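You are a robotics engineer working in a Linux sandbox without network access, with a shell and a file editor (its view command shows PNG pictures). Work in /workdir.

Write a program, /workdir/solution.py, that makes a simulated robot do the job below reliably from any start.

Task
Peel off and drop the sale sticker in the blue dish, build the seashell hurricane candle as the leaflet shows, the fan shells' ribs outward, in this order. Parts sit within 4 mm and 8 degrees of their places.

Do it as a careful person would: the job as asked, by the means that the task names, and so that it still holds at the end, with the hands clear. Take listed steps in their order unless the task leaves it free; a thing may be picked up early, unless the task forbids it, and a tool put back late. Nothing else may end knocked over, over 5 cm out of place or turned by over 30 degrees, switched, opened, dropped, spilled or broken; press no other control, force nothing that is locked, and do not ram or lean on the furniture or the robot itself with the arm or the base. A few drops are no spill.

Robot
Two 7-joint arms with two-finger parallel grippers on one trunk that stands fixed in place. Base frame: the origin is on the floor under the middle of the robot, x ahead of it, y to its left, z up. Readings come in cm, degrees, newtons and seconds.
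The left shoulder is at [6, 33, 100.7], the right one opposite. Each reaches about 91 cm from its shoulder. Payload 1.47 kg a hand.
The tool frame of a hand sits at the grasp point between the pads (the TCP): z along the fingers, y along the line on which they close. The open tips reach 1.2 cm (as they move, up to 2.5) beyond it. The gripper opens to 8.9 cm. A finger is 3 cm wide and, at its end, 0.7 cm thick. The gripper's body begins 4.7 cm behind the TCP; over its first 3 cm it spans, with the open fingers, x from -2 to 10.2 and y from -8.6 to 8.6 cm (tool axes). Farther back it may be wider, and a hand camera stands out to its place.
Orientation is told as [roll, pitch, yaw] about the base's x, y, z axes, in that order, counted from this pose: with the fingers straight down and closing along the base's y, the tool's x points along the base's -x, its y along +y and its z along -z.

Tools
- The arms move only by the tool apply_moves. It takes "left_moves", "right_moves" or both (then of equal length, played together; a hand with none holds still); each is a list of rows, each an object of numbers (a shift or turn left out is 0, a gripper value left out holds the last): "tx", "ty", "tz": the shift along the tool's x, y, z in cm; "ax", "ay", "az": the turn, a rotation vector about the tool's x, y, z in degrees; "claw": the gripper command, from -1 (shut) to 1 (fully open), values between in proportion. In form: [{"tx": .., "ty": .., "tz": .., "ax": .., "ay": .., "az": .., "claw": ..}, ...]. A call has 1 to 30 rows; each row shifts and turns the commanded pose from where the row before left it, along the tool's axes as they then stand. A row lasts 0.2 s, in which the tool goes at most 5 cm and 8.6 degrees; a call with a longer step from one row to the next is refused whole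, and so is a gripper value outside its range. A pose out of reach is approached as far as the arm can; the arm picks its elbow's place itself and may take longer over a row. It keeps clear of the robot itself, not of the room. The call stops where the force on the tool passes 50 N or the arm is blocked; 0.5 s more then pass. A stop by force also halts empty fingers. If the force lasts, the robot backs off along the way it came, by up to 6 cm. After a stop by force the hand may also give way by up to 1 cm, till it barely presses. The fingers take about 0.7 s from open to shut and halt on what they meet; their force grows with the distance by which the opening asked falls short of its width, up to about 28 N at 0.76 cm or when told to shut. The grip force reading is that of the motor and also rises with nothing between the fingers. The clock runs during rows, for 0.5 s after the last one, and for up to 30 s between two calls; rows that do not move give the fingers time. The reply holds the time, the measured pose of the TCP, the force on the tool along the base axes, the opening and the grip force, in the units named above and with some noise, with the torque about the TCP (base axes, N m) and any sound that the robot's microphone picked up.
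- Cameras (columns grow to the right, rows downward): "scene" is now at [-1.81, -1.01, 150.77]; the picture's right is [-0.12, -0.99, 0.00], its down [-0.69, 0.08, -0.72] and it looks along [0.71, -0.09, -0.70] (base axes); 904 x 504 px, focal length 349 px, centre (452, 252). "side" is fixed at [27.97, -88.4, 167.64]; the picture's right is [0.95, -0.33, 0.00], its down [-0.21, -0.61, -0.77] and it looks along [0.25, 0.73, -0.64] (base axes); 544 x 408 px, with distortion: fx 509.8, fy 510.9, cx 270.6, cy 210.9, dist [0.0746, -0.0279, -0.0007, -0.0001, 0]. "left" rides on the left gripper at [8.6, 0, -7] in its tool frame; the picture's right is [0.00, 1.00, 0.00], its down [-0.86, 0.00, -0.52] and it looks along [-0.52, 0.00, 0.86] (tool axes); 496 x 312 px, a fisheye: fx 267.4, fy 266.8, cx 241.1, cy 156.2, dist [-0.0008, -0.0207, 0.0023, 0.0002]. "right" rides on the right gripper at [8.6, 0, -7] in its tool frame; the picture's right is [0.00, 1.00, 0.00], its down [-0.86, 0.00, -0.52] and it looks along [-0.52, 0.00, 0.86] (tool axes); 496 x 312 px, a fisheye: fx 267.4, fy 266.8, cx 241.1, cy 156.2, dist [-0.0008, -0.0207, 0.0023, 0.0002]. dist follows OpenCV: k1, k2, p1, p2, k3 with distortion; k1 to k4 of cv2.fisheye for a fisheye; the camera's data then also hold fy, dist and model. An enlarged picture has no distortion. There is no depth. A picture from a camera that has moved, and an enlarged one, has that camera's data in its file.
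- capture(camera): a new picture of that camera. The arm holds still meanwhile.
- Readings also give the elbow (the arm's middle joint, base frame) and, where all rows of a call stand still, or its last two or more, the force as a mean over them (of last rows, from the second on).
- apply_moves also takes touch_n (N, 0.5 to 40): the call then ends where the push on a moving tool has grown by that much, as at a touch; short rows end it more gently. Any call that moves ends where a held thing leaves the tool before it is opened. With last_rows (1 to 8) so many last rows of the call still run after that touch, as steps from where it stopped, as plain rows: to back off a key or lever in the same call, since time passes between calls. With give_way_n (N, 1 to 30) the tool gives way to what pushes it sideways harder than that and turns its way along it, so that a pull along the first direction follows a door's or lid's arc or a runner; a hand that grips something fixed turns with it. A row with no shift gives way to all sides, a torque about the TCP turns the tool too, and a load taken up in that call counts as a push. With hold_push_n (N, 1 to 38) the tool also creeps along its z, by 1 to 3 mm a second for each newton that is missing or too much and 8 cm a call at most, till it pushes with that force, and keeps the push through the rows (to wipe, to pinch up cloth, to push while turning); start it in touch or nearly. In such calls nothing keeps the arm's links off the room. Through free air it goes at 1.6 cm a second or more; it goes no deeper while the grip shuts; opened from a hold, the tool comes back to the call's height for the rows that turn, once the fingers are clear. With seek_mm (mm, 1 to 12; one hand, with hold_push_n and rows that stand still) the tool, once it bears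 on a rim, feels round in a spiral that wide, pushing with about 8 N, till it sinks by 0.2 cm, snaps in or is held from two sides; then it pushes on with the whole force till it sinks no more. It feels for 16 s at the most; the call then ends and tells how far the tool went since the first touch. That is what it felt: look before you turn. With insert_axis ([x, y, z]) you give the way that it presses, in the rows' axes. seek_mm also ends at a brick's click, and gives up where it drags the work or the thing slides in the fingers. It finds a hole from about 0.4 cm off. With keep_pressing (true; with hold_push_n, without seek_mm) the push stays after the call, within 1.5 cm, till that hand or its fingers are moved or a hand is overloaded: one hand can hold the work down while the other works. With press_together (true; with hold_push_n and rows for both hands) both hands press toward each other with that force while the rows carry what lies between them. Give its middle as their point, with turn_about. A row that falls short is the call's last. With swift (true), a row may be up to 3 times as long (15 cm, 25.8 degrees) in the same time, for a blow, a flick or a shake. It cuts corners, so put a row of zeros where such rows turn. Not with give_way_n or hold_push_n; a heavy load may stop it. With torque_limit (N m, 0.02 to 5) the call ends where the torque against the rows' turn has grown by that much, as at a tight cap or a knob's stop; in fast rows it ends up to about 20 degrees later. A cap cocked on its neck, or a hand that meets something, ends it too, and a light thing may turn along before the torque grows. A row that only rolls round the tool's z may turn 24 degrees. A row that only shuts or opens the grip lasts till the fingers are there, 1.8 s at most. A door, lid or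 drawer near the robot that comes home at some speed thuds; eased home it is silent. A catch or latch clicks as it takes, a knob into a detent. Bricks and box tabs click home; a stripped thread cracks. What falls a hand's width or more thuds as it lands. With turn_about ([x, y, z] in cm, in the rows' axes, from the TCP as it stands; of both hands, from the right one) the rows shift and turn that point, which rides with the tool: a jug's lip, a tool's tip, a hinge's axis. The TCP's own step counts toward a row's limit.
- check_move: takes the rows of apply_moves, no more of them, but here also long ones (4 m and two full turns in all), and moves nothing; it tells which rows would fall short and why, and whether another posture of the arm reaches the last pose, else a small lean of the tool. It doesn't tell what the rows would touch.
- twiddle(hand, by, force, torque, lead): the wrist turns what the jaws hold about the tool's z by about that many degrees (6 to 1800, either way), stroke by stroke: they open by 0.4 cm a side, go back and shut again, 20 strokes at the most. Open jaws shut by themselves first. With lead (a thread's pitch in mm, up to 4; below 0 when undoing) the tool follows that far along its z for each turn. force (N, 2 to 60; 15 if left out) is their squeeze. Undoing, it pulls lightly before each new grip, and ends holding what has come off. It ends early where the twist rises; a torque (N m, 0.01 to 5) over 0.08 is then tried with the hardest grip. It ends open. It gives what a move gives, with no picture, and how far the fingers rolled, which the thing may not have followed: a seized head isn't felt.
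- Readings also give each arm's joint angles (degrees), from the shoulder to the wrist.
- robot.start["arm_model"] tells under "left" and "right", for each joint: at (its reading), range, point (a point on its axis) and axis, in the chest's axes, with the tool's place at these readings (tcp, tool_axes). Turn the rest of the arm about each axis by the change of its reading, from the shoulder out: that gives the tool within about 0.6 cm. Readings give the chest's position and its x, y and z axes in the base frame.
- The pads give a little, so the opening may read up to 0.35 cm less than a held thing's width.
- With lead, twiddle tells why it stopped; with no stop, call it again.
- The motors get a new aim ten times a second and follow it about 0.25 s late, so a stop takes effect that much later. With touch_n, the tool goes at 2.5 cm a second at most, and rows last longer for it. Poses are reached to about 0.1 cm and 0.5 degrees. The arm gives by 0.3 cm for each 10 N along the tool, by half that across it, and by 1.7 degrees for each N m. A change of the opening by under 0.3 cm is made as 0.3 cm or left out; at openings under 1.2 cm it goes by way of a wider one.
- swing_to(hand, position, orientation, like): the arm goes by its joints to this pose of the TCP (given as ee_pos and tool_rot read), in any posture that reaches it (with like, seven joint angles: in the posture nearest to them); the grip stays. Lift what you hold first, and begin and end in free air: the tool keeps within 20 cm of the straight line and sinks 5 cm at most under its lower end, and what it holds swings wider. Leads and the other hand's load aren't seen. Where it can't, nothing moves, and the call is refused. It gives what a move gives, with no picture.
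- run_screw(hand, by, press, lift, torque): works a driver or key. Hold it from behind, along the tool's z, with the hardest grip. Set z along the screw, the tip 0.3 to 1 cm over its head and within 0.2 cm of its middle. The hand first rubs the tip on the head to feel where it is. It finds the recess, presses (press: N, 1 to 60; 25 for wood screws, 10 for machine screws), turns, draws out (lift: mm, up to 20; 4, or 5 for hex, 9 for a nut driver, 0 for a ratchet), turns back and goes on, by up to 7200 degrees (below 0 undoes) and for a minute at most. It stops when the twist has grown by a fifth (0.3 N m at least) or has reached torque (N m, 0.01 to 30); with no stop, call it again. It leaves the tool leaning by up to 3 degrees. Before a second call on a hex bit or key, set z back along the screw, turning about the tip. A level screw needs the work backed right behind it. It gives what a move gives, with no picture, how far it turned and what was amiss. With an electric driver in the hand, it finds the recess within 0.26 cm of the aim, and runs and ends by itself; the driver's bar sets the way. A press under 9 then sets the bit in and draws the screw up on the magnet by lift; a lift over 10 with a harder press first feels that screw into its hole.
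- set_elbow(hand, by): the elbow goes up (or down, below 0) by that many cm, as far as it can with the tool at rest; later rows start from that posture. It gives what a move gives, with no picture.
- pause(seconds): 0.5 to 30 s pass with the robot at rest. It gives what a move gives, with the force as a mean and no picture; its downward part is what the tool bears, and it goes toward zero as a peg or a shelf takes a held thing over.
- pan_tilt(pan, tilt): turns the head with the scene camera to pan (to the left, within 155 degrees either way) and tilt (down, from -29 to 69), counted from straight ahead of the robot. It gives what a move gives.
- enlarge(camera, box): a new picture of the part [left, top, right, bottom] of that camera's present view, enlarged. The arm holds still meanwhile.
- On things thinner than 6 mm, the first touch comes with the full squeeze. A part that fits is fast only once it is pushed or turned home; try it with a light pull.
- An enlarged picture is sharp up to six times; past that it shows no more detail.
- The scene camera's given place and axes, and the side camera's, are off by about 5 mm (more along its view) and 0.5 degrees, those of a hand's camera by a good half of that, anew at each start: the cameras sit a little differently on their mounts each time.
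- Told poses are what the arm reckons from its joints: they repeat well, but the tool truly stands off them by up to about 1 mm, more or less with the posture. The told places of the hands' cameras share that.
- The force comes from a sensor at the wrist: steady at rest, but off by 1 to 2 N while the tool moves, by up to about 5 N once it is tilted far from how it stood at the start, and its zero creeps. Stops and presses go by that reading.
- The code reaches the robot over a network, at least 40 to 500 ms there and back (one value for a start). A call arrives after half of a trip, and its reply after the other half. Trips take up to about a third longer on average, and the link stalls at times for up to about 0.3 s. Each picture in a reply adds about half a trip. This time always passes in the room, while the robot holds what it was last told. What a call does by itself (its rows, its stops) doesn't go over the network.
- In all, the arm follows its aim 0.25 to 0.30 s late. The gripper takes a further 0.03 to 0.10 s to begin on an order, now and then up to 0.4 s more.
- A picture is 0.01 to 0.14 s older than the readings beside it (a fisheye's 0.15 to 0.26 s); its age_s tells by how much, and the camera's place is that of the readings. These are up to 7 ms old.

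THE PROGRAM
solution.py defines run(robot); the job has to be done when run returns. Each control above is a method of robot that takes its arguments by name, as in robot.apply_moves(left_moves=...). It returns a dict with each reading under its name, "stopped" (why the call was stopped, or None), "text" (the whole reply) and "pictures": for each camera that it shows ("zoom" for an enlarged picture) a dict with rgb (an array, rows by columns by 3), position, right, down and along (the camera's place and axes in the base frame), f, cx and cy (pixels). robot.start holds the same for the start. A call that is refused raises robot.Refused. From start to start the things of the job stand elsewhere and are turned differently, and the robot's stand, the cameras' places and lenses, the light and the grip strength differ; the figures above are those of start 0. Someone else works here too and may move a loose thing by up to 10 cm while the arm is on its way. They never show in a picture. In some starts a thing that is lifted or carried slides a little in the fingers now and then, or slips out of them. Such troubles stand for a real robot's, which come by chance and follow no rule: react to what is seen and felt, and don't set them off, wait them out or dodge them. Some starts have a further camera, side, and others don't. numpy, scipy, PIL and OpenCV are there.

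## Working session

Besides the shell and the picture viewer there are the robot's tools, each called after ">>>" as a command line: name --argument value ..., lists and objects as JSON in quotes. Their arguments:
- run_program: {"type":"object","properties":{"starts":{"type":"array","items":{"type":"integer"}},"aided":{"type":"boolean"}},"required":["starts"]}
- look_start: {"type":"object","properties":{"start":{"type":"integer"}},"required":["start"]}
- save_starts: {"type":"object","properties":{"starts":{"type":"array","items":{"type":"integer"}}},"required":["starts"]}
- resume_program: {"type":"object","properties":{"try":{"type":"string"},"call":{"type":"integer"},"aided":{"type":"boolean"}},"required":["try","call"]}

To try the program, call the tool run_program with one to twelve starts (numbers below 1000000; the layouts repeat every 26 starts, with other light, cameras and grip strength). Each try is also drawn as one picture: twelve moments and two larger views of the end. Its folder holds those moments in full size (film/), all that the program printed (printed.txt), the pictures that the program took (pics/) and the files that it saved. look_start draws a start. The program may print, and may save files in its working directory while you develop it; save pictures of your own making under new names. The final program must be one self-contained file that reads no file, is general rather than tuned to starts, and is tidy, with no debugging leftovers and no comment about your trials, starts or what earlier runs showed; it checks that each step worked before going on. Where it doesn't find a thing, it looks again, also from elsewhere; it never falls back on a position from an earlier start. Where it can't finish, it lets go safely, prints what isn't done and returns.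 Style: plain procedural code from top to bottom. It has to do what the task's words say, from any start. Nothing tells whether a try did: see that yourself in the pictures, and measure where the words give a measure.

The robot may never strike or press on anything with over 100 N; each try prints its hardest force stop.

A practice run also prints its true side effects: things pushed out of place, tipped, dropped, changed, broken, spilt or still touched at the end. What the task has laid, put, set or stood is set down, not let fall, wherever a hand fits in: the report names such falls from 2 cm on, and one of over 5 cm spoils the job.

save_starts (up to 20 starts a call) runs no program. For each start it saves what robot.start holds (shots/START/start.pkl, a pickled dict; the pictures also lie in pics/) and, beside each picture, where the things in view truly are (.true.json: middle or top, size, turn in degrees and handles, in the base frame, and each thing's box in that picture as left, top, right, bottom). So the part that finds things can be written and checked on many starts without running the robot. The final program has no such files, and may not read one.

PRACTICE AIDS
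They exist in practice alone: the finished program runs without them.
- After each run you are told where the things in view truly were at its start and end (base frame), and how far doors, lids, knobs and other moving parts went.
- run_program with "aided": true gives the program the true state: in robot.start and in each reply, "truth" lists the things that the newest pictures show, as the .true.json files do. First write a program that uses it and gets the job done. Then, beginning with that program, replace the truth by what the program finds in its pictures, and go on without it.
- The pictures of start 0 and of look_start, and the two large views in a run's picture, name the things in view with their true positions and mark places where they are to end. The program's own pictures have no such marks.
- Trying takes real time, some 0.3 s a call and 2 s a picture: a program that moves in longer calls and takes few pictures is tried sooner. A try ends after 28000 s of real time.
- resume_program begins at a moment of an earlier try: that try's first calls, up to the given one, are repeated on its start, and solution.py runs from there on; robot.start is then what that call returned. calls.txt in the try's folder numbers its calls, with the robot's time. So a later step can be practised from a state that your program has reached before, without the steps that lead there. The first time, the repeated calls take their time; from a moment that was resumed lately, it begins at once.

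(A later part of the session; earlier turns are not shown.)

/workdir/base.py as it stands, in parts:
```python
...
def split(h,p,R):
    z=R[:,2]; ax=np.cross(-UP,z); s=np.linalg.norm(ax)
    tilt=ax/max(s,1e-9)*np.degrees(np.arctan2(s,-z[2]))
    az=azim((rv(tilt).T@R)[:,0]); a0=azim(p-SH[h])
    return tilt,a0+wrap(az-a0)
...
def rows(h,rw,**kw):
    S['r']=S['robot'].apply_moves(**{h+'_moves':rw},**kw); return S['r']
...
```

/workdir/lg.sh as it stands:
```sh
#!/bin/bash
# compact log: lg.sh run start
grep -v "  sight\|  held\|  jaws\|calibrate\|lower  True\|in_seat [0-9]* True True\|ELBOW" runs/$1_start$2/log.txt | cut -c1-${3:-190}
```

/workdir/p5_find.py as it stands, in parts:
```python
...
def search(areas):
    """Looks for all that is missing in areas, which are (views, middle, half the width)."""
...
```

>>> run_program --starts '[27,28,30,31,32,33,36,40,45,49,50,51]' --aided true

```text
start 27: the program ran to its end; ended at 734 s after 538 calls; force stops 0; side effects: none; picture: runs/022_start27/film.png
truly, at the start (base frame, cm): sale sticker middle [38.8, -25.7, 97.9], turned -36.0 degrees; blue dish middle [42.4, 27.0, 93.2], turned -89.0 degrees; wax bed middle [49.3, 0.9, 93.4], turned -89.0 degrees; pink fan shell middle [56.4, 30.4, 94.4], turned -89.0 degrees; brown spiral shell middle [59.8, 29.0, 95.0], turned 175.0 degrees; pink fan shell middle [56.4, 24.8, 94.4], turned -89.0 degrees; brown spiral shell middle [61.6, 21.9, 93.8], turned -68.0 degrees; pink fan shell middle [56.5, 19.2, 94.4], turned -89.0 degrees; brown spiral shell middle [50.6, 19.2, 95.0], turned -89.0 degrees; pink fan shell middle [56.5, 13.6, 94.4], turned -89.0 degrees; brown spiral shell middle [50.7, 13.6, 95.0], turned -89.0 degrees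; small glass middle [40.6, -23.2, 95.3], turned -36.0 degrees; tall orange candle middle [43.8, 15.9, 95.9], turned 164.0 degrees; glass chimney middle [53.1, -24.6, 98.2], turned -89.0 degrees; project board middle [49.3, 0.9, 92.1], turned -89.0 degrees; wax pouring pitcher middle [49.0, 47.0, 99.1], turned -130.0 degrees
truly, at the end (base frame, cm): sale sticker middle [42.6, 26.1, 92.9], turned -173.0 degrees; blue dish middle [42.4, 27.0, 93.2], turned -89.0 degrees; wax bed middle [49.4, 0.9, 93.4], turned -89.0 degrees; pink fan shell middle [49.5, -3.8, 95.6], turned 1.0 degrees; brown spiral shell middle [52.6, 4.2, 96.2], turned 131.0 degrees; pink fan shell middle [44.7, 0.8, 95.6], turned -90.0 degrees; brown spiral shell middle [46.1, 4.1, 96.2], turned 159.0 degrees; pink fan shell middle [49.4, 5.7, 95.6], turned -179.0 degrees; brown spiral shell middle [52.7, -2.3, 96.2], turned -90.0 degrees; pink fan shell middle [54.1, 1.0, 95.6], turned 91.0 degrees; brown spiral shell middle [46.2, -2.4, 96.2], turned -134.0 degrees; small glass middle [49.3, 0.9, 96.5], turned -85.0 degrees; tall orange candle middle [49.0, 0.8, 97.8], turned 14.0 degrees; glass chimney middle [49.3, 0.9, 99.4], turned -89.0 degrees; wax pouring pitcher middle [49.0, 47.0, 99.1], turned -130.0 degrees; trivet middle [49.0, 47.0, 91.9], turned -90.0 degrees
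truly, parts that move: kitchen scale tare button slides from 0 (shut) to 2 (open) mm: -0 at the start, -0 to -0 on the way, -0 at the end
The hurricane candle is built.

start 28: the program ran to its end; ended at 757 s after 575 calls; force stops 0; side effects: none; picture: runs/022_start28/film.png
truly, at the start (base frame, cm): sale sticker middle [45.3, -24.8, 97.9], turned -90.0 degrees; blue dish middle [47.2, 19.9, 93.2], turned -13.0 degrees; wax bed middle [53.8, -11.0, 93.4], turned -90.0 degrees; pink fan shell middle [61.2, 18.5, 94.4], turned -90.0 degrees; brown spiral shell middle [57.9, 23.5, 93.8], turned 39.0 degrees; pink fan shell middle [61.2, 12.9, 94.4], turned -90.0 degrees; brown spiral shell middle [55.3, 12.9, 95.0], turned -90.0 degrees; pink fan shell middle [61.2, 7.3, 94.4], turned -90.0 degrees; brown spiral shell middle [48.2, 10.0, 95.0], turned 109.0 degrees; pink fan shell middle [61.2, 1.7, 94.4], turned -90.0 degrees; brown spiral shell middle [60.5, -24.9, 95.0], turned -5.0 degrees; small glass middle [48.3, -24.8, 95.3], turned -90.0 degrees; tall orange candle middle [44.4, 4.5, 95.9], turned 79.0 degrees; glass chimney middle [52.6, -38.1, 98.2], turned 51.0 degrees; project board middle [53.8, -11.0, 92.1], turned -90.0 degrees; wax pouring pitcher middle [54.0, 37.0, 99.1], turned -130.0 degrees
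truly, at the end (base frame, cm): sale sticker middle [47.3, 18.3, 93.5], turned 180.0 degrees; blue dish middle [47.2, 19.9, 93.2], turned -13.0 degrees; wax bed middle [53.8, -11.0, 93.4], turned -91.0 degrees; pink fan shell middle [53.9, -6.3, 95.6], turned 179.0 degrees; brown spiral shell middle [50.5, -14.3, 96.2], turned 83.0 degrees; pink fan shell middle [53.7, -15.8, 95.6], turned 0.0 degrees; brown spiral shell middle [50.6, -7.7, 96.2], turned -75.0 degrees; pink fan shell middle [49.1, -11.0, 95.6], turned -91.0 degrees; brown spiral shell middle [57.1, -7.8, 96.2], turned 31.0 degrees; pink fan shell middle [58.5, -11.1, 95.6], turned 89.0 degrees; brown spiral shell middle [57.0, -14.2, 96.2], turned -66.0 degrees; small glass middle [53.7, -11.0, 96.5], turned -124.0 degrees; tall orange candle middle [53.8, -11.3, 97.8], turned 33.0 degrees; glass chimney middle [53.8, -11.0, 99.4], turned -114.0 degrees; kettle switch middle [45.4, 59.2, 94.8], turned to 0.0 degrees (shut 0.0, open 14.0); wax pouring pitcher middle [54.0, 37.0, 99.1], turned -130.0 degrees
truly, parts that move: kettle switch turns from 0 (shut) to 14 (open) degrees: 0 at the start, 0 to 0 on the way, 0 at the end; kitchen scale tare button slides from 0 (shut) to 2 (open) mm: -0 at the start, -0 to -0 on the way, -0 at the end; kettle lid turns from 0 (shut) to 82 (open) degrees: -0 at the start, -0 to -0 on the way, -0 at the end
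Trouble: the fan isn't where it was
The hurricane candle is built.

start 30: the program ran to its end; ended at 877 s after 614 calls; force stops 0; side effects: none; picture: runs/022_start30/film.png
truly, at the start (base frame, cm): sale sticker middle [53.5, -24.6, 97.9], turned 102.0 degrees; blue dish middle [52.1, 23.3, 93.2], turned 18.0 degrees; wax bed middle [58.5, -10.5, 93.4], turned 15.0 degrees; pink fan shell middle [66.2, 23.5, 94.4], turned -90.0 degrees; brown spiral shell middle [60.1, 28.0, 93.8], turned 73.0 degrees; pink fan shell middle [66.2, 17.9, 94.4], turned -90.0 degrees; brown spiral shell middle [74.8, 15.3, 93.8], turned -91.0 degrees; pink fan shell middle [66.2, 12.3, 94.4], turned -90.0 degrees; brown spiral shell middle [55.8, 13.7, 95.0], turned 116.0 degrees; pink fan shell middle [66.2, 6.7, 94.4], turned -90.0 degrees; brown spiral shell middle [72.2, 11.0, 93.8], turned -81.0 degrees; small glass middle [50.5, -25.2, 95.3], turned 102.0 degrees; tall orange candle middle [51.8, 8.0, 95.9], turned -90.0 degrees; glass chimney middle [65.2, -33.9, 98.2], turned 173.0 degrees; kettle lid middle [60.1, 69.5, 112.5], turned to -0.0 degrees (shut 0.0, open 82.0); kettle switch middle [50.3, 64.3, 94.8], turned to 0.0 degrees (shut 0.0, open 14.0)
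truly, at the end (base frame, cm): sale sticker middle [52.7, 21.3, 93.6], turned -160.0 degrees; blue dish middle [52.1, 23.3, 93.2], turned 18.0 degrees; wax bed middle [58.5, -10.4, 93.4], turned 17.0 degrees; pink fan shell middle [57.1, -5.9, 95.6], turned -163.0 degrees; brown spiral shell middle [54.4, -8.4, 96.2], turned -134.0 degrees; pink fan shell middle [59.9, -14.9, 95.6], turned 17.0 degrees; brown spiral shell middle [56.4, -14.6, 96.2], turned -103.0 degrees; pink fan shell middle [63.1, -9.1, 95.6], turned 107.0 degrees; brown spiral shell middle [62.7, -12.6, 96.2], turned 147.0 degrees; pink fan shell middle [54.0, -11.9, 95.6], turned -73.0 degrees; brown spiral shell middle [60.7, -6.3, 96.2], turned -124.0 degrees; small glass middle [58.5, -10.5, 96.5], turned 180.0 degrees; tall orange candle middle [58.8, -10.5, 97.8], turned -147.0 degrees; glass chimney middle [58.6, -10.5, 99.4], turned -170.0 degrees; kettle switch middle [50.3, 64.3, 94.8], turned to 0.0 degrees (shut 0.0, open 14.0); wax pouring pitcher middle [59.0, 42.0, 99.1], turned -130.0 degrees
truly, parts that move: kettle lid turns from 0 (shut) to 82 (open) degrees: -0 at the start, -0 to -0 on the way, -0 at the end; kettle switch turns from 0 (shut) to 14 (open) degrees: 0 at the start, 0 to 0 on the way, 0 at the end; kitchen scale tare button slides from 0 (shut) to 2 (open) mm: -0 at the start, -0 to -0 on the way, -0 at the end
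The hurricane candle is built.

start 31: the program ran to its end; ended at 675 s after 521 calls; force stops 0; side effects: none; picture: runs/022_start31/film.png
truly, at the start (base frame, cm): sale sticker middle [50.3, -29.2, 97.9], turned 67.0 degrees; blue dish middle [47.2, 20.2, 93.2], turned -90.0 degrees; wax bed middle [53.8, -6.0, 93.4], turned -90.0 degrees; pink fan shell middle [61.2, 23.5, 94.4], turned -90.0 degrees; brown spiral shell middle [61.9, 28.0, 93.8], turned -67.0 degrees; pink fan shell middle [61.2, 17.9, 94.4], turned -90.0 degrees; brown spiral shell middle [68.1, 13.4, 93.8], turned 175.0 degrees; pink fan shell middle [61.2, 12.3, 94.4], turned -90.0 degrees; brown spiral shell middle [57.3, -19.8, 95.0], turned 127.0 degrees; pink fan shell middle [61.2, 6.7, 94.4], turned -90.0 degrees; brown spiral shell middle [50.9, 8.5, 95.0], turned -178.0 degrees; small glass middle [47.5, -28.0, 95.3], turned 67.0 degrees; tall orange candle middle [44.2, 8.9, 95.9], turned -45.0 degrees; glass chimney middle [60.3, -41.2, 97.8], turned -4.0 degrees; project board middle [53.8, -6.0, 92.1], turned -90.0 degrees; scallop shell middle [71.8, 3.8, 92.0], turned -86.0 degrees
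truly, at the end (base frame, cm): sale sticker middle [47.0, 19.7, 92.9], turned 175.0 degrees; blue dish middle [47.2, 20.2, 93.2], turned -90.0 degrees; wax bed middle [54.0, -6.1, 93.4], turned -89.0 degrees; pink fan shell middle [58.8, -6.0, 95.6], turned 90.0 degrees; brown spiral shell middle [50.7, -3.0, 96.2], turned -110.0 degrees; pink fan shell middle [54.2, -10.8, 95.6], turned 1.0 degrees; brown spiral shell middle [50.9, -9.4, 96.2], turned 116.0 degrees; pink fan shell middle [49.3, -6.3, 95.6], turned -89.0 degrees; brown spiral shell middle [57.4, -9.3, 96.2], turned 173.0 degrees; pink fan shell middle [54.0, -1.5, 95.6], turned -178.0 degrees; brown spiral shell middle [57.2, -2.8, 96.2], turned 138.0 degrees; small glass middle [54.0, -6.1, 96.5], turned -77.0 degrees; tall orange candle middle [54.1, -6.4, 97.8], turned -120.0 degrees; glass chimney middle [54.1, -6.1, 99.4], turned 11.0 degrees; wax pouring pitcher middle [54.0, 42.0, 99.1], turned -130.0 degrees; kettle switch middle [45.4, 64.2, 94.8], turned to 0.0 degrees (shut 0.0, open 14.0)
truly, parts that move: kettle switch turns from 0 (shut) to 14 (open) degrees: 0 at the start, 0 to 0 on the way, 0 at the end; kitchen scale tare button slides from 0 (shut) to 2 (open) mm: -0 at the start, -0 to -0 on the way, -0 at the end
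The hurricane candle is built.

start 32: the program ran to its end; ended at 751 s after 546 calls; force stops 0; side effects: none; picture: runs/022_start32/film.png
truly, at the start (base frame, cm): sale sticker middle [50.3, -14.8, 97.9], turned -102.0 degrees; blue dish middle [45.9, 28.7, 93.2], turned 31.0 degrees; wax bed middle [53.8, -1.0, 93.4], turned -90.0 degrees; pink fan shell middle [61.2, 28.5, 94.4], turned -90.0 degrees; brown spiral shell middle [55.3, 28.5, 95.0], turned -90.0 degrees; pink fan shell middle [61.2, 22.9, 94.4], turned -90.0 degrees; brown spiral shell middle [69.1, 21.5, 93.8], turned 52.0 degrees; pink fan shell middle [61.2, 17.3, 94.4], turned -90.0 degrees; brown spiral shell middle [70.2, 16.3, 93.8], turned 21.0 degrees; pink fan shell middle [61.2, 11.7, 94.4], turned -90.0 degrees; brown spiral shell middle [45.0, 19.2, 95.0], turned 85.0 degrees; small glass middle [53.3, -15.4, 95.3], turned -102.0 degrees; tall orange candle middle [46.8, 13.0, 95.9], turned -90.0 degrees; glass chimney middle [61.1, -34.6, 97.8], turned 174.0 degrees; wax pouring pitcher middle [54.0, 47.0, 99.1], turned -130.0 degrees; trivet middle [54.0, 47.0, 91.9], turned -90.0 degrees
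truly, at the end (base frame, cm): sale sticker middle [46.1, 27.0, 93.5], turned -179.0 degrees; blue dish middle [45.9, 28.7, 93.2], turned 31.0 degrees; wax bed middle [53.6, -1.0, 93.4], turned -90.0 degrees; pink fan shell middle [48.8, -1.0, 95.6], turned -90.0 degrees; brown spiral shell middle [56.8, 2.3, 96.2], turned -59.0 degrees; pink fan shell middle [53.7, 3.7, 95.6], turned 180.0 degrees; brown spiral shell middle [50.3, -4.2, 96.2], turned -52.0 degrees; pink fan shell middle [58.3, -0.9, 95.6], turned 90.0 degrees; brown spiral shell middle [50.3, 2.3, 96.2], turned -114.0 degrees; pink fan shell middle [53.6, -5.7, 95.6], turned 0.0 degrees; brown spiral shell middle [56.8, -4.3, 96.2], turned -126.0 degrees; small glass middle [53.6, -1.0, 96.5], turned -30.0 degrees; tall orange candle middle [53.5, -1.1, 97.8], turned -165.0 degrees; glass chimney middle [53.5, -0.9, 99.4], turned -133.0 degrees; wax pouring pitcher middle [54.0, 47.0, 99.1], turned -130.0 degrees; trivet middle [54.0, 47.0, 91.9], turned -90.0 degrees
truly, parts that move: kitchen scale tare button slides from 0 (shut) to 2 (open) mm: -0 at the start, -0 to -0 on the way, -0 at the end
Trouble: the chimney isn't where it was
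The hurricane candle is built.

start 33: the program ran to its end; ended at 1018 s after 588 calls; force stops 0; side effects: none; picture: runs/022_start33/film.png
truly, at the start (base frame, cm): sale sticker middle [54.0, -29.6, 97.9], turned 92.0 degrees; blue dish middle [52.8, 19.9, 93.2], turned 176.0 degrees; wax bed middle [53.9, -13.7, 93.4], turned 28.0 degrees; pink fan shell middle [66.2, 18.5, 94.4], turned -90.0 degrees; brown spiral shell middle [60.3, 18.5, 95.0], turned -90.0 degrees; pink fan shell middle [66.2, 12.9, 94.4], turned -90.0 degrees; brown spiral shell middle [55.7, 10.1, 95.0], turned 115.0 degrees; pink fan shell middle [66.2, 7.3, 94.4], turned -90.0 degrees; brown spiral shell middle [69.7, 11.3, 95.0], turned -122.0 degrees; pink fan shell middle [66.2, 1.7, 94.4], turned -90.0 degrees; brown spiral shell middle [69.5, 6.3, 95.0], turned 86.0 degrees; small glass middle [51.0, -29.7, 95.3], turned 92.0 degrees; tall orange candle middle [49.4, 8.7, 95.9], turned -111.0 degrees; glass chimney middle [58.7, -43.2, 98.2], turned 94.0 degrees; project board middle [58.8, -11.0, 92.1], turned -90.0 degrees
truly, at the end (base frame, cm): sale sticker middle [52.9, 18.2, 93.5], turned 180.0 degrees; blue dish middle [52.8, 19.9, 93.2], turned 176.0 degrees; wax bed middle [53.8, -13.7, 93.4], turned 29.0 degrees; pink fan shell middle [49.6, -16.0, 95.6], turned -61.0 degrees; brown spiral shell middle [49.4, -12.5, 96.2], turned 164.0 degrees; pink fan shell middle [51.5, -9.6, 95.6], turned -152.0 degrees; brown spiral shell middle [58.2, -14.9, 96.2], turned 158.0 degrees; pink fan shell middle [56.1, -17.8, 95.6], turned 28.0 degrees; brown spiral shell middle [55.1, -9.3, 96.2], turned -155.0 degrees; pink fan shell middle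 [57.9, -11.4, 95.6], turned 118.0 degrees; brown spiral shell middle [52.5, -18.1, 96.2], turned -52.0 degrees; small glass middle [53.8, -13.7, 96.5], turned -76.0 degrees; tall orange candle middle [54.0, -13.8, 97.8], turned -126.0 degrees; glass chimney middle [53.9, -13.7, 99.4], turned -43.0 degrees; kettle switch middle [50.4, 59.2, 94.8], turned to 0.0 degrees (shut 0.0, open 14.0); kettle lid middle [60.1, 64.4, 112.5], turned to -0.0 degrees (shut 0.0, open 82.0)
truly, parts that move: kettle switch turns from 0 (shut) to 14 (open) degrees: 0 at the start, 0 to 0 on the way, 0 at the end; kitchen scale tare button slides from 0 (shut) to 2 (open) mm: -0 at the start, -0 to -0 on the way, -0 at the end; kettle lid turns from 0 (shut) to 82 (open) degrees: -0 at the start, -0 to -0 on the way, -0 at the end
Trouble: the candle isn't where it was
The hurricane candle is built.

start 36: the program ran to its end; ended at 1012 s after 667 calls; force stops 0; side effects: none; picture: runs/022_start36/film.png
truly, at the start (base frame, cm): sale sticker middle [50.3, -9.8, 97.9], turned -90.0 degrees; blue dish middle [52.0, 33.6, 93.2], turned -143.0 degrees; wax bed middle [58.8, 4.0, 93.4], turned -90.0 degrees; pink fan shell middle [66.2, 33.5, 94.4], turned -90.0 degrees; brown spiral shell middle [60.3, 33.5, 95.0], turned -90.0 degrees; pink fan shell middle [66.2, 27.9, 94.4], turned -90.0 degrees; brown spiral shell middle [71.6, 21.0, 93.8], turned 157.0 degrees; pink fan shell middle [66.2, 22.3, 94.4], turned -90.0 degrees; brown spiral shell middle [74.0, 25.3, 93.8], turned 119.0 degrees; pink fan shell middle [66.2, 16.7, 94.4], turned -90.0 degrees; brown spiral shell middle [49.3, 23.5, 95.0], turned -168.0 degrees; small glass middle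 [53.3, -9.8, 95.3], turned -90.0 degrees; tall orange candle middle [51.8, 18.0, 95.9], turned -90.0 degrees; glass chimney middle [60.4, -24.1, 98.2], turned 163.0 degrees; project board middle [58.8, 4.0, 92.1], turned -90.0 degrees
truly, at the end (base frame, cm): sale sticker middle [52.2, 33.0, 92.9], turned -171.0 degrees; blue dish middle [52.0, 33.6, 93.2], turned -143.0 degrees; wax bed middle [59.3, 4.3, 93.4], turned -90.0 degrees; pink fan shell middle [59.4, -0.4, 95.6], turned 0.0 degrees; brown spiral shell middle [62.6, 7.5, 96.2], turned -134.0 degrees; pink fan shell middle [54.6, 4.2, 95.6], turned -89.0 degrees; brown spiral shell middle [56.2, 1.0, 96.2], turned 103.0 degrees; pink fan shell middle [64.1, 4.3, 95.6], turned 90.0 degrees; brown spiral shell middle [62.6, 1.1, 96.2], turned 105.0 degrees; pink fan shell middle [59.3, 9.0, 95.6], turned 180.0 degrees; brown spiral shell middle [56.1, 7.6, 96.2], turned 147.0 degrees; small glass middle [59.4, 4.3, 96.5], turned 8.0 degrees; tall orange candle middle [59.5, 4.0, 97.8], turned -166.0 degrees; glass chimney middle [59.4, 4.1, 99.4], turned -180.0 degrees; wax pouring pitcher middle [59.0, 52.0, 99.1], turned -130.0 degrees; trivet middle [59.0, 52.0, 91.9], turned -90.0 degrees
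truly, parts that move: kitchen scale tare button slides from 0 (shut) to 2 (open) mm: -0 at the start, -0 to -0 on the way, -0 at the end
The hurricane candle is built.

start 40: the program ran to its end; ended at 702 s after 505 calls; force stops 0; side effects: none; picture: runs/022_start40/film.png
truly, at the start (base frame, cm): sale sticker middle [49.3, -13.2, 97.9], turned 173.0 degrees; blue dish middle [50.7, 25.5, 93.2], turned 164.0 degrees; wax bed middle [58.8, -1.0, 93.4], turned -90.0 degrees; pink fan shell middle [66.2, 28.5, 94.4], turned -90.0 degrees; brown spiral shell middle [60.2, 33.3, 93.8], turned 149.0 degrees; pink fan shell middle [66.2, 22.9, 94.4], turned -90.0 degrees; brown spiral shell middle [48.5, 34.3, 93.8], turned -43.0 degrees; pink fan shell middle [66.2, 17.3, 94.4], turned -90.0 degrees; brown spiral shell middle [75.2, 16.3, 93.8], turned -144.0 degrees; pink fan shell middle [66.2, 11.7, 94.4], turned -90.0 degrees; brown spiral shell middle [72.6, 20.7, 93.8], turned -79.0 degrees; small glass middle [48.9, -16.2, 95.3], turned 173.0 degrees; tall orange candle middle [51.8, 13.0, 95.9], turned -90.0 degrees; glass chimney middle [58.6, -35.6, 98.0], turned -48.0 degrees; kettle lid middle [60.1, 74.4, 112.5], turned to -0.0 degrees (shut 0.0, open 82.0); kettle switch middle [50.4, 69.2, 94.8], turned to 0.0 degrees (shut 0.0, open 14.0)
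truly, at the end (base frame, cm): sale sticker middle [50.7, 25.0, 92.9], turned -165.0 degrees; blue dish middle [50.7, 25.5, 93.2], turned 164.0 degrees; wax bed middle [58.9, -1.1, 93.4], turned -90.0 degrees; pink fan shell middle [54.1, -1.1, 95.6], turned -90.0 degrees; brown spiral shell middle [55.7, -4.4, 96.2], turned 103.0 degrees; pink fan shell middle [63.6, -1.2, 95.6], turned 90.0 degrees; brown spiral shell middle [62.2, 2.2, 96.2], turned -82.0 degrees; pink fan shell middle [58.9, -5.9, 95.6], turned 0.0 degrees; brown spiral shell middle [62.2, -4.4, 96.2], turned -26.0 degrees; pink fan shell middle [59.0, 3.6, 95.6], turned 180.0 degrees; brown spiral shell middle [55.6, 2.2, 96.2], turned -125.0 degrees; small glass middle [58.9, -1.1, 96.5], turned -169.0 degrees; tall orange candle middle [59.0, -1.4, 97.8], turned -179.0 degrees; glass chimney middle [58.9, -1.2, 99.4], turned -34.0 degrees; wax pouring pitcher middle [59.0, 47.0, 99.1], turned -130.0 degrees; kettle switch middle [50.4, 69.2, 94.8], turned to 0.0 degrees (shut 0.0, open 14.0)
truly, parts that move: kettle lid turns from 0 (shut) to 82 (open) degrees: -0 at the start, -0 to -0 on the way, -0 at the end; kettle switch turns from 0 (shut) to 14 (open) degrees: 0 at the start, 0 to 0 on the way, 0 at the end; kitchen scale tare button slides from 0 (shut) to 2 (open) mm: -0 at the start, -0 to -0 on the way, -0 at the end
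The hurricane candle is built.

start 45: the program ran to its end; ended at 746 s after 510 calls; force stops 0; side effects: none; picture: runs/022_start45/film.png
truly, at the start (base frame, cm): sale sticker middle [44.5, -28.6, 97.9], turned 2.0 degrees; blue dish middle [45.7, 15.0, 93.2], turned 170.0 degrees; wax bed middle [53.8, -11.0, 93.4], turned -90.0 degrees; pink fan shell middle [61.2, 18.5, 94.4], turned -90.0 degrees; brown spiral shell middle [62.6, 22.7, 93.8], turned 175.0 degrees; pink fan shell middle [61.2, 12.9, 94.4], turned -90.0 degrees; brown spiral shell middle [55.3, 12.9, 95.0], turned -90.0 degrees; pink fan shell middle [61.2, 7.3, 94.4], turned -90.0 degrees; brown spiral shell middle [64.9, 10.5, 95.0], turned -27.0 degrees; pink fan shell middle [61.2, 1.7, 94.4], turned -90.0 degrees; brown spiral shell middle [69.0, 7.5, 93.8], turned -127.0 degrees; small glass middle [44.4, -25.6, 95.3], turned 2.0 degrees; tall orange candle middle [45.6, 5.5, 95.9], turned 140.0 degrees; glass chimney middle [58.3, -45.8, 98.0], turned 94.0 degrees; kettle lid middle [55.1, 64.5, 112.5], turned to -0.0 degrees (shut 0.0, open 82.0); kettle middle [55.0, 61.7, 102.4], turned -90.0 degrees
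truly, at the end (base frame, cm): sale sticker middle [45.6, 14.3, 92.9], turned 177.0 degrees; blue dish middle [45.7, 15.0, 93.2], turned 170.0 degrees; wax bed middle [53.8, -11.1, 93.4], turned -90.0 degrees; pink fan shell middle [53.8, -6.4, 95.6], turned 180.0 degrees; brown spiral shell middle [50.6, -7.8, 96.2], turned 130.0 degrees; pink fan shell middle [53.7, -15.8, 95.6], turned 0.0 degrees; brown spiral shell middle [57.0, -14.3, 96.2], turned -62.0 degrees; pink fan shell middle [49.0, -11.1, 95.6], turned -90.0 degrees; brown spiral shell middle [57.1, -7.9, 96.2], turned -74.0 degrees; pink fan shell middle [58.5, -11.2, 95.6], turned 90.0 degrees; brown spiral shell middle [50.5, -14.3, 96.2], turned 171.0 degrees; small glass middle [53.8, -11.0, 96.5], turned -78.0 degrees; tall orange candle middle [53.8, -11.2, 97.8], turned 65.0 degrees; glass chimney middle [53.8, -11.1, 99.4], turned 108.0 degrees; kettle switch middle [45.3, 59.3, 94.8], turned to 0.0 degrees (shut 0.0, open 14.0); wax pouring pitcher middle [54.0, 37.0, 99.1], turned -130.0 degrees
truly, parts that move: kettle lid turns from 0 (shut) to 82 (open) degrees: -0 at the start, -0 to -0 on the way, -0 at the end; kettle switch turns from 0 (shut) to 14 (open) degrees: 0 at the start, 0 to 0 on the way, 0 at the end; kitchen scale tare button slides from 0 (shut) to 2 (open) mm: -0 at the start, -0 to -0 on the way, -0 at the end
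The hurricane candle is built.

start 49: the program ran to its end; ended at 990 s after 586 calls; force stops 0; side effects: none; picture: runs/022_start49/film.png
truly, at the start (base frame, cm): sale sticker middle [44.4, -23.0, 97.9], turned 131.0 degrees; blue dish middle [43.4, 23.8, 93.2], turned 7.0 degrees; wax bed middle [48.8, -1.0, 93.4], turned -90.0 degrees; pink fan shell middle [56.2, 28.5, 94.4], turned -90.0 degrees; brown spiral shell middle [60.3, 32.6, 93.8], turned 65.0 degrees; pink fan shell middle [56.2, 22.9, 94.4], turned -90.0 degrees; brown spiral shell middle [61.1, 22.2, 93.8], turned 92.0 degrees; pink fan shell middle [56.2, 17.3, 94.4], turned -90.0 degrees; brown spiral shell middle [40.0, 35.3, 92.0], turned 18.0 degrees; pink fan shell middle [56.2, 11.7, 94.4], turned -90.0 degrees; brown spiral shell middle [50.3, 11.7, 95.0], turned -90.0 degrees; small glass middle [42.1, -25.0, 95.3], turned 131.0 degrees; tall orange candle middle [41.8, 13.0, 95.9], turned -90.0 degrees; glass chimney middle [55.1, -24.1, 98.2], turned 84.0 degrees; project board middle [48.8, -1.0, 92.1], turned -90.0 degrees; whelk shell middle [66.0, -2.8, 92.3], turned 64.0 degrees
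truly, at the end (base frame, cm): sale sticker middle [43.5, 22.2, 93.5], turned -178.0 degrees; blue dish middle [43.4, 23.8, 93.2], turned 7.0 degrees; wax bed middle [48.8, -1.2, 93.4], turned -91.0 degrees; pink fan shell middle [48.8, -5.9, 95.6], turned -1.0 degrees; brown spiral shell middle [52.1, 2.0, 96.2], turned 4.0 degrees; pink fan shell middle [44.1, -1.2, 95.6], turned -91.0 degrees; brown spiral shell middle [52.0, -4.5, 96.2], turned 137.0 degrees; pink fan shell middle [53.6, -1.3, 95.6], turned 89.0 degrees; brown spiral shell middle [45.5, -4.4, 96.2], turned -155.0 degrees; pink fan shell middle [49.0, 3.6, 95.6], turned 179.0 degrees; brown spiral shell middle [45.7, 2.1, 96.2], turned -46.0 degrees; small glass middle [48.7, -1.2, 96.5], turned 174.0 degrees; tall orange candle middle [48.5, -1.3, 97.8], turned 119.0 degrees; glass chimney middle [48.9, -1.2, 99.4], turned 82.0 degrees; wax pouring pitcher middle [49.0, 47.0, 99.1], turned -130.0 degrees; trivet middle [49.0, 47.0, 91.9], turned -90.0 degrees
truly, parts that move: kitchen scale tare button slides from 0 (shut) to 2 (open) mm: -0 at the start, -0 to -0 on the way, -0 at the end
The hurricane candle is built.

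start 50: the program ran to its end; ended at 627 s after 508 calls; force stops 0; side effects: none; picture: runs/022_start50/film.png
truly, at the start (base frame, cm): sale sticker middle [48.3, -32.2, 97.9], turned 110.0 degrees; blue dish middle [47.3, 19.3, 93.2], turned 75.0 degrees; wax bed middle [55.6, -12.0, 93.4], turned 55.0 degrees; pink fan shell middle [61.2, 18.5, 94.4], turned -90.0 degrees; brown spiral shell middle [56.3, 24.7, 93.8], turned 155.0 degrees; pink fan shell middle [61.2, 12.9, 94.4], turned -90.0 degrees; brown spiral shell middle [55.3, 12.9, 95.0], turned -90.0 degrees; pink fan shell middle [61.2, 7.3, 94.4], turned -90.0 degrees; brown spiral shell middle [66.2, 11.5, 93.8], turned 5.0 degrees; pink fan shell middle [61.2, 1.7, 94.4], turned -90.0 degrees; brown spiral shell middle [50.5, -25.5, 95.0], turned 166.0 degrees; small glass middle [45.5, -33.2, 95.3], turned 110.0 degrees; tall orange candle middle [46.8, 3.0, 95.9], turned -90.0 degrees; glass chimney middle [57.3, -36.5, 98.2], turned -90.0 degrees; project board middle [53.8, -11.0, 92.1], turned -90.0 degrees; wax pouring pitcher middle [54.0, 37.0, 99.1], turned -130.0 degrees
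truly, at the end (base frame, cm): sale sticker middle [47.4, 17.6, 93.5], turned 180.0 degrees; blue dish middle [47.3, 19.3, 93.2], turned 75.0 degrees; wax bed middle [55.6, -12.0, 93.4], turned 55.0 degrees; pink fan shell middle [58.3, -8.2, 95.6], turned 144.0 degrees; brown spiral shell middle [51.1, -12.8, 96.2], turned 166.0 degrees; pink fan shell middle [51.7, -9.3, 95.6], turned -125.0 degrees; brown spiral shell middle [60.1, -11.2, 96.2], turned 175.0 degrees; pink fan shell middle [52.9, -15.8, 95.6], turned -36.0 degrees; brown spiral shell middle [54.8, -7.4, 96.2], turned 14.0 degrees; pink fan shell middle [59.4, -14.6, 95.6], turned 55.0 degrees; brown spiral shell middle [56.4, -16.5, 96.2], turned 72.0 degrees; small glass middle [55.6, -11.9, 96.5], turned -32.0 degrees; tall orange candle middle [55.6, -11.9, 97.8], turned -36.0 degrees; glass chimney middle [55.6, -11.9, 99.4], turned -19.0 degrees; kettle switch middle [45.4, 59.2, 94.8], turned to 0.0 degrees (shut 0.0, open 14.0); wax pouring pitcher middle [54.0, 37.0, 99.1], turned -130.0 degrees
truly, parts that move: kettle switch turns from 0 (shut) to 14 (open) degrees: 0 at the start, 0 to 0 on the way, 0 at the end; kitchen scale tare button slides from 0 (shut) to 2 (open) mm: -0 at the start, -0 to -0 on the way, -0 at the end
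The hurricane candle is built.

start 51: the program ran to its end; ended at 1003 s after 576 calls; force stops 0; side effects: none; picture: runs/022_start51/film.png
truly, at the start (base frame, cm): sale sticker middle [47.3, -26.1, 97.9], turned -137.0 degrees; blue dish middle [51.9, 19.0, 93.2], turned -150.0 degrees; wax bed middle [58.8, -11.0, 93.4], turned -90.0 degrees; pink fan shell middle [66.2, 18.5, 94.4], turned -90.0 degrees; brown spiral shell middle [65.5, 23.0, 93.8], turned -25.0 degrees; pink fan shell middle [66.2, 12.9, 94.4], turned -90.0 degrees; brown spiral shell middle [73.5, 11.8, 92.0], turned -90.0 degrees; pink fan shell middle [66.2, 7.3, 94.4], turned -90.0 degrees; brown spiral shell middle [56.8, 7.8, 95.0], turned 3.0 degrees; pink fan shell middle [66.2, 1.7, 94.4], turned -90.0 degrees; brown spiral shell middle [50.5, 7.9, 95.0], turned 172.0 degrees; small glass middle [49.4, -28.3, 95.3], turned -137.0 degrees; tall orange candle middle [51.8, 3.0, 95.9], turned -90.0 degrees; glass chimney middle [64.7, -36.8, 98.2], turned 145.0 degrees; project board middle [58.8, -11.0, 92.1], turned -90.0 degrees; wax pouring pitcher middle [59.0, 37.0, 99.1], turned -130.0 degrees
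truly, at the end (base frame, cm): sale sticker middle [51.9, 17.2, 93.5], turned 180.0 degrees; blue dish middle [51.9, 19.0, 93.2], turned -150.0 degrees; wax bed middle [58.8, -11.1, 93.4], turned -89.0 degrees; pink fan shell middle [54.1, -11.2, 95.6], turned -89.0 degrees; brown spiral shell middle [55.5, -7.9, 96.2], turned -67.0 degrees; pink fan shell middle [58.8, -6.4, 95.6], turned -179.0 degrees; brown spiral shell middle [55.6, -14.4, 96.2], turned 105.0 degrees; pink fan shell middle [58.8, -15.8, 95.6], turned 0.0 degrees; brown spiral shell middle [62.0, -7.7, 96.2], turned -55.0 degrees; pink fan shell middle [63.5, -11.0, 95.6], turned 89.0 degrees; brown spiral shell middle [62.1, -14.2, 96.2], turned 114.0 degrees; small glass middle [58.8, -11.0, 96.5], turned -57.0 degrees; tall orange candle middle [58.9, -10.9, 97.8], turned -44.0 degrees; glass chimney middle [58.9, -11.1, 99.4], turned -136.0 degrees; kettle switch middle [50.4, 59.2, 94.8], turned to 0.0 degrees (shut 0.0, open 14.0); wax pouring pitcher middle [59.0, 37.0, 99.1], turned -130.0 degrees
truly, parts that move: kettle switch turns from 0 (shut) to 14 (open) degrees: 0 at the start, 0 to 0 on the way, 0 at the end; kitchen scale tare button slides from 0 (shut) to 2 (open) mm: -0 at the start, -0 to -0 on the way, -0 at the end
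The hurricane candle is built.
```

```bash
cd /workdir; for s in 27 28 30 31 32 33 36 40 45 49 50 51; do echo "== $s"; ./lg.sh 022 $s 140 | grep -v "PICK.*cost -\?[0-7]\.[0-9]$" | grep -v "bed True 0.[3-9]\|PEEL in the hand\| search di\|STICKER"; done
```

```text
== 27
 118 PEEL on the glass left 0.44 6.83 #9
 344   lower  False high 0.91 z98.93 F[0.4 0.3 0.3] z98.84 F[0.2 0.2 0.2]
 345   is_down False high 0.91 err[-0.02 -0.18 -0.09] t0/2 yaw0 #32
 354   lower [0.12 0.   0.  ] True high -0.02 z98.81 F[ 0.5 -0.   0.1] z97.90 F[0.4 0.4 0.5]
 720   lower  False high 0.64 z105.79 F[ 0.6  0.1 -3.2] z105.78 F[ 0.9  0.1 -2.5]
 721   is_down True high 0.00 err[ 0.07 -0.05 -0.  ] t0/0 #76
 734 END [] troubles 0 cpu 81
== 28
 122 PEEL on the glass left 0.28 8.87 #10
 251 TROUBLE RuntimeError: the fan isn't where it was ['run', 'step', 'transfer', 'pick', 'check']
 757 END [] troubles 1 cpu 94
== 30
 315   in_seat 0 True False 0.61 off [ 0.37  0.18 -0.09] tilt 2 seat err[-0.27 -0.18  0.  ] t0/7 yaw-1 #27
 434   in_seat 0 True False 0.62 off [ 0.41  0.18 -0.1 ] tilt 3 seat err[-0.31 -0.16  0.  ] t0/8 yaw-0 #38
 483   lower  False high 0.81 z98.91 F[ 0.3 -0.2  0.8] z98.76 F[ 0.4 -0.2  0.4]
 485   is_down False high 0.81 err[ 0.22 -0.06 -0.19] t0/0 yaw1 #44
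 493   lower [ 0.12 -0.    0.  ] False high 0.68 z98.81 F[ 0.1 -0.   0.4] z98.68 F[-0.5  0.1  0.5]
 501   lower [-0.12  0.    0.  ] False high 0.76 z98.85 F[ 0.3 -0.1  0.7] z98.76 F[-0.6 -0.5  0.8]
 509   lower [-0.    0.12  0.  ] False high 0.71 z98.83 F[-0.8 -1.   1.4] z98.71 F[-0.5  0.4  0.5]
 517   lower [ 0.   -0.12  0.  ] True high -0.13 z98.70 F[-1.2  0.3  0.6]
 877 END [] troubles 0 cpu 81
== 31
 474   lower  False high 0.92 z98.68 F[-0.4  0.2  0.6] z98.66 F[-0.5 -0.2  0.7]
 475   is_down False high 0.92 err[0.06 0.08 0.02] t0/0 #47
 482   lower [ 0.14 -0.    0.  ] False high 0.91 z98.69 F[-0.7 -0.3  0.8] z98.67 F[-0.4 -0.1 -0.1]
 490   lower [-0.14  0.    0.  ] True high 0.03 z98.76 F[-0.1 -0.1  0.8] z97.79 F[-0.3  0.   1.2]
 668   bed True 0.29 moved [ 0.04 -0.  ] err[-0.02 -0.02  0.  ] t0/0 yaw1 #71
 675 END [] troubles 0 cpu 76
== 32
 623 TROUBLE RuntimeError: the chimney isn't where it was ['run', 'step', 'transfer', 'pick', 'check']
 751 END [] troubles 1 cpu 87
== 33
  85 PICK call 41 right glass  [ 51.  -29.7  96.2] tilt 0 -> [ 50.8  -16.74  96.4 ] side 210 (0, 5.4, 0, 1.3, 12) cost 8.6
 816 TROUBLE RuntimeError: the candle isn't where it was ['run', 'step', 'transfer', 'pick', 'check']
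1018 END [] troubles 1 cpu 90
== 36
 416   in_seat 3 True False 0.61 off [-0.05 -0.41  0.08] tilt 2 seat err[0.05 0.41 0.  ] t0/7 yaw1 #32
 456   lower  False high 1.27 z99.30 F[ 0.1 -0.3  0.3] z99.30 F[0.1 0.  0.3]
 457   is_down False high 1.27 err[-0.06 -0.17  0.07] t0/5 yaw0 #37
 466   lower [0.12 0.   0.  ] False high 1.15 z99.17 F[0.9 0.3 0.1] z99.17 F[ 0.6 -0.3  0.5]
 473   lower [-0.12  0.    0.  ] False high 1.27 z99.29 F[ 0.1 -0.6  0.3] z99.29 F[ 0.2 -0.2  0.5]
 481   lower [0.   0.12 0.  ] False high 1.31 z99.33 F[-0.   0.2  0.1] z99.33 F[-0.2  0.2  0.4]
 488   lower [-0.   -0.12  0.  ] False high 1.16 z99.14 F[1.1 0.1 0.6] z99.18 F[0.7 0.2 1.1]
 489   is_down False high 1.16 err[-0.09 -0.11  0.06] t0/4 yaw1 #38
 516   lower  False high 1.27 z99.28 F[ 0.4 -0.   0.5] z99.29 F[0.2 0.1 0.8]
 518   is_down False high 1.10 err[-0.01 -0.16 -0.1 ] t0/5 yaw1 #42
 527   lower [0.11 0.11 0.  ] False high 1.09 z99.30 F[ 0.2 -0.1  0.8] z99.28 F[0.1 0.1 0.5]
 534   lower [-0.11 -0.11  0.  ] False high 1.11 z99.30 F[0.6 0.2 0.3] z99.30 F[0.7 0.4 0.2]
 542   lower [-0.11  0.11  0.  ] False high 1.09 z99.28 F[ 0.5 -0.   0.8] z99.28 F[0.5 0.3 0.6]
 550   lower [ 0.11 -0.11  0.  ] False high 1.02 z99.17 F[0.9 0.1 0.6] z99.21 F[ 0.9 -0.3  0.6]
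 552   is_down False high 1.02 err[-0.01 -0.13 -0.08] t0/5 yaw1 #43
 579   lower  False high 1.11 z99.29 F[ 0.3 -0.3  0.3] z99.29 F[-0.1 -0.1  0.4]
 580   is_down False high 1.11 err[-0.19 -0.06 -0.09] t0/4 yaw0 #46
 589   lower [0.  0.2 0. ] False high 1.14 z99.32 F[ 0.4 -0.2  0.3] z99.32 F[ 0.5 -0.   0.2]
 597   lower [-0.  -0.2  0. ] False high 1.11 z99.30 F[ 0.3 -0.2  0.3] z99.29 F[ 0.4 -0.2  0.4]
 604   lower [-0.2  0.   0. ] False high 1.14 z99.32 F[ 0.6 -0.4  0.6] z99.32 F[ 0.4 -0.3  0.7]
 612   lower [ 0.2 -0.   0. ] False high 1.15 z99.33 F[0.2 0.2 0.6] z99.33 F[ 0.1 -0.2  0.7]
 612    SEEK it sank and bears again, or is held from ['nce the first touch: [-0.11, 0.06, -1.2]']
 616   is_down True high -0.08 err[-0.22 -0.09 -0.08] t0/4 yaw0 #47
1012 END [] troubles 0 cpu 85
== 40
 702 END [] troubles 0 cpu 73
== 45
 746 END [] troubles 0 cpu 75
== 49
 132   inspect 0.63 [39.97 35.28 92.26] -> 0.81 0.68 err[0.01 0.07 0.14] t80/81 az 81 #4
 497   lower  False high 0.90 z98.66 F[-0.2  0.4  0.5] z98.69 F[-0.1 -0.3  0.4]
 498   is_down False high 0.90 err[-0.05  0.06  0.  ] t0/0 #39
 508   lower [0.14 0.   0.  ] False high 0.95 z98.67 F[-0.2  0.1  0.5] z98.73 F[-0.4  0.3  0.6]
 515   lower [-0.14  0.    0.  ] True high 0.03 z97.81 F[ 0.  -0.4  1.1]
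 638 PICK call 384 left spiral  [40.  35.4 92.1] tilt 80 -> [53.28 17.16 94.01] side 180 (0, 2.7, 0, 0.55, 84) cost 23.3
 717   inspect 1.00 [53.28 19.95 94.25] -> 0.92 0.83 err[-0.01 -0.06  0.09] t81/81 az 90 #55
 717 PICK call 418 left spiral  [53.3 19.7 94.3] tilt 81 -> [53.28 19.95 93.2 ] side 180 (0, 2.7, 0.7, 0.55, 48) cost 10.9
 990 END [] troubles 0 cpu 132
== 50
 627 END [] troubles 0 cpu 75
== 51
 136   inspect 0.58 [73.71 11.8  92.11] -> 0.76 0.63 err[0.03 0.01 0.16] t81/81 az 0 #4
 650 PICK call 373 left spiral  [73.5 11.8 92.2] tilt 81 -> [63.3  -0.22 94.01] side 0 (0, 2.7, 0, 0.55, -96) cost 29.0
 721   inspect 1.00 [63.3   2.57 94.25] -> 0.86 0.74 err[ 0.01 -0.03  0.1 ] t82/81 az 89 #52
 721 PICK call 405 left spiral  [63.3  2.5 94.3] tilt 82 -> [ 51.18 -39.39  92.2 ] side 0 (0, 2.7, -0.7, 0.55, -48) cost 11.9
1003 END [] troubles 0 cpu 117
```

```bash
cd /workdir && python - <<'E'
import re,glob
for f in sorted(glob.glob('runs/02[12]_start*/log.txt')):
    L=open(f).read().split('\n'); cur=None; rows=[]
    for l in L:
        if 'PICK' in l:
            m=re.search(r'(left|right) (\w+) .*-> (\S+) side (\d+) \((.*)\)',l)
            cur=None
            if m and m[2]=='fan': cur=[m[1][0],m[3],m[4],m[5].split(', ')[-1]]; rows.append(cur)
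        elif cur is not None:
            if 'jaws' in l and '-> ' in l and ' 0 ->' in l: cur.append('o'+re.search(r'-> (\S+)',l)[1])
            elif 'jaws' in l and 'foot' in l: cur.append('rel'+re.search(r'err\[(.*?)\] t(\S+)',l)[2])
            elif '  held' in l: cur.append('h'+re.search(r'after err\[.*?\] t(\S+)',l)[1])
            elif 'lower' in l and 'False' in l: cur.append('x')
            elif 'in_seat' in l: cur.append('IN'+re.search(r'\] t\d+/(\d+)',l)[1])
    print(f[5:16],' | '.join(' '.join(r) for r in rows))
E
```

```text
021_start12 r 0 270 0 o0.8 h2/0 h0/1 rel0/1 IN0 | r 3 90 12 o0.8 h1/1 h2/2 rel0/3 IN7 | l 2 270 12 o0.8 h4/2 h2/2 rel0/3 IN0 | l 1 90 12 o0.76 h2/1 h3/2 rel0/4 IN0
021_start13 l 0 270 0 o0.81 h3/3 h0/1 rel0/1 IN0 | l 3 90 0 o0.81 h1/1 h1/1 rel0/2 IN0 | l 2 90 0 o0.81 h2/0 h1/2 rel0/3 IN0 | l 1 270 24 o0.81 h3/1 h1/2 rel0/3 IN0
021_start16 r 0 270 0 o0.76 h0/1 h1/1 rel0/1 IN0 | l 2 90 0 o0.8 h3/1 h1/2 rel0/2 IN0 | l 1 270 0 o0.8 h1/1 h1/1 rel0/1 IN0 | l 3 90 0 o0.8 h3/1 h1/2 rel0/3 IN0
021_start17 l 3 90 0 o0.8 h2/0 h1/2 rel0/3 IN0 | l 2 90 0 o0.8 h3/1 h1/1 rel0/2 IN0 | l 1 270 0 o0.76 h2/1 h0/2 rel0/2 IN0 | l 0 90 0 o0.8 h1/3 h3/3 rel0/0 IN0
021_start22 l 2 90 0 o0.81 h0/0 h2/0 rel0/2 IN0 | l 1 270 0 o0.81 h2/0 h1/2 rel0/2 IN0 | l 0 90 12 o0.81 h2/1 h2/1 rel0/3 IN0 | l 3 270 12 o0.81 h4/2 h2/3 x rel0/5 IN0
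021_start8/ r 0 270 0 o0.8 h1/1 h0/1 rel0/1 IN0 | r 1 270 0 o0.8 h1/5 h2/4 x x x x x h1/5 h1/5 x rel0/5 IN0 | r 2 270 0 o0.8 h2/1 h1/2 rel0/2 IN0 | l 3 90 0 o0.8 h2/1 h1/2 rel0/2 IN0
022_start27 l 2 90 0 o0.81 h2/1 h1/1 rel0/2 IN0 | l 0 270 0 o0.81 h0/0 h1/0 rel0/1 IN0 | l 1 270 0 o0.81 h1/1 h1/1 x rel0/2 IN0 | l 3 90 12 o0.81 h2/1 h1/1 rel0/1 IN0
022_start28 r 0 270 0 o0.81 h0/0 h1/0 rel0/1 IN0 | l 1 270 0 | l 1 270 0 | l 1 270 0 o0.81 h2/1 h1/2 rel0/3 IN0 | l 2 90 0 o0.81 h2/1 h1/2 rel0/2 IN0 | l 3 270 12 o0.81 h3/1 h1/1 rel0/1 IN0
022_start30 l 1 270 0 o0.8 h1/0 h1/1 rel0/2 IN0 | l 2 90 0 o0.8 h2/0 h1/2 rel0/2 IN0 | l 0 90 12 o0.8 h2/2 h1/2 rel0/4 IN7 | r 3 90 0 o0.8 h4/5 h1/3 rel0/3 IN0 | l 0 90 12 o0.8 h2/1 h2/1 rel0/3 IN8 | r 0 90 0 o0.8 h0/2 h1/2 x x x x rel0/1 IN0
022_start31 l 1 270 0 o0.8 h2/2 h0/0 rel0/1 IN0 | l 2 90 0 o0.8 h1/0 h1/1 rel0/3 IN0 | l 3 90 0 o0.8 h1/0 h0/1 rel0/1 IN0 | l 0 270 0 o0.8 h2/1 h1/0 rel0/1 IN0
022_start32 l 0 270 0 o0.81 h1/1 h1/1 rel0/1 IN0 | l 1 270 0 o0.81 h1/1 h0/1 rel0/1 IN0 | l 3 90 0 o0.81 h1/1 h1/1 rel0/1 IN0 | l 2 90 0 o0.81 h2/1 h1/1 rel0/2 IN0
022_start33 l 2 90 0 o0.8 h3/0 h0/3 rel0/3 IN0 | r 0 90 12 o0.75 h2/1 h1/2 rel0/2 IN0 | l 1 270 24 o0.8 h1/1 h0/1 rel0/0 IN0 | r 3 90 24 o0.8 h3/1 h1/2 rel0/3 IN0
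022_start36 l 1 270 0 o0.82 h2/2 h1/1 rel0/1 IN0 | l 2 90 0 o0.82 h2/0 h1/2 rel0/2 IN0 | l 0 270 0 o0.82 h1/0 h1/1 rel0/1 IN0 | l 3 90 0 o0.82 h2/0 h1/1 rel0/2 IN7 | l 3 90 0 o0.82 h0/5 h0/4 x x x x x h1/4 h0/5 x x x x x h0/5 h1/5 x x x x x rel0/4 IN0
022_start40 l 1 270 0 o0.81 h1/0 h0/1 rel0/1 IN0 | l 2 90 0 o0.81 h1/0 h1/1 rel0/2 IN0 | l 3 90 0 o0.81 h1/0 h0/1 rel0/2 IN0 | l 0 270 0 o0.81 h2/2 h0/2 rel0/2 IN0
022_start45 r 0 270 0 o0.8 h1/1 h1/0 rel0/1 IN0 | l 1 270 0 o0.8 h1/1 h1/1 rel0/2 IN0 | l 2 90 0 o0.8 h2/1 h0/1 rel0/2 IN0 | l 3 270 12 o0.8 h3/1 h2/2 rel0/4 IN0
022_start49 l 3 90 0 o0.8 h1/0 h1/1 rel0/1 IN0 | l 0 270 0 o0.8 h1/0 h0/1 rel0/2 IN0 | l 2 90 0 o0.8 h2/1 h1/1 rel0/3 IN0 | l 1 270 12 o0.8 h2/2 h1/0 rel0/1 IN0
022_start50 r 0 90 0 o0.81 h1/0 h0/1 rel0/1 IN0 | l 2 90 0 o0.81 h2/1 h0/2 rel0/3 IN0 | l 1 270 0 o0.81 h2/1 h1/2 rel0/2 IN0 | r 3 90 12 o0.81 h1/1 h1/2 rel0/3 IN0
022_start51 l 2 90 0 o0.81 h1/1 h2/1 rel0/2 IN0 | l 1 270 0 o0.81 h1/1 h2/1 rel0/2 IN0 | r 0 90 12 o0.81 h2/2 h1/1 rel0/1 IN0 | r 3 90 24 o0.81 h4/3 h1/1 rel0/2 IN0
```

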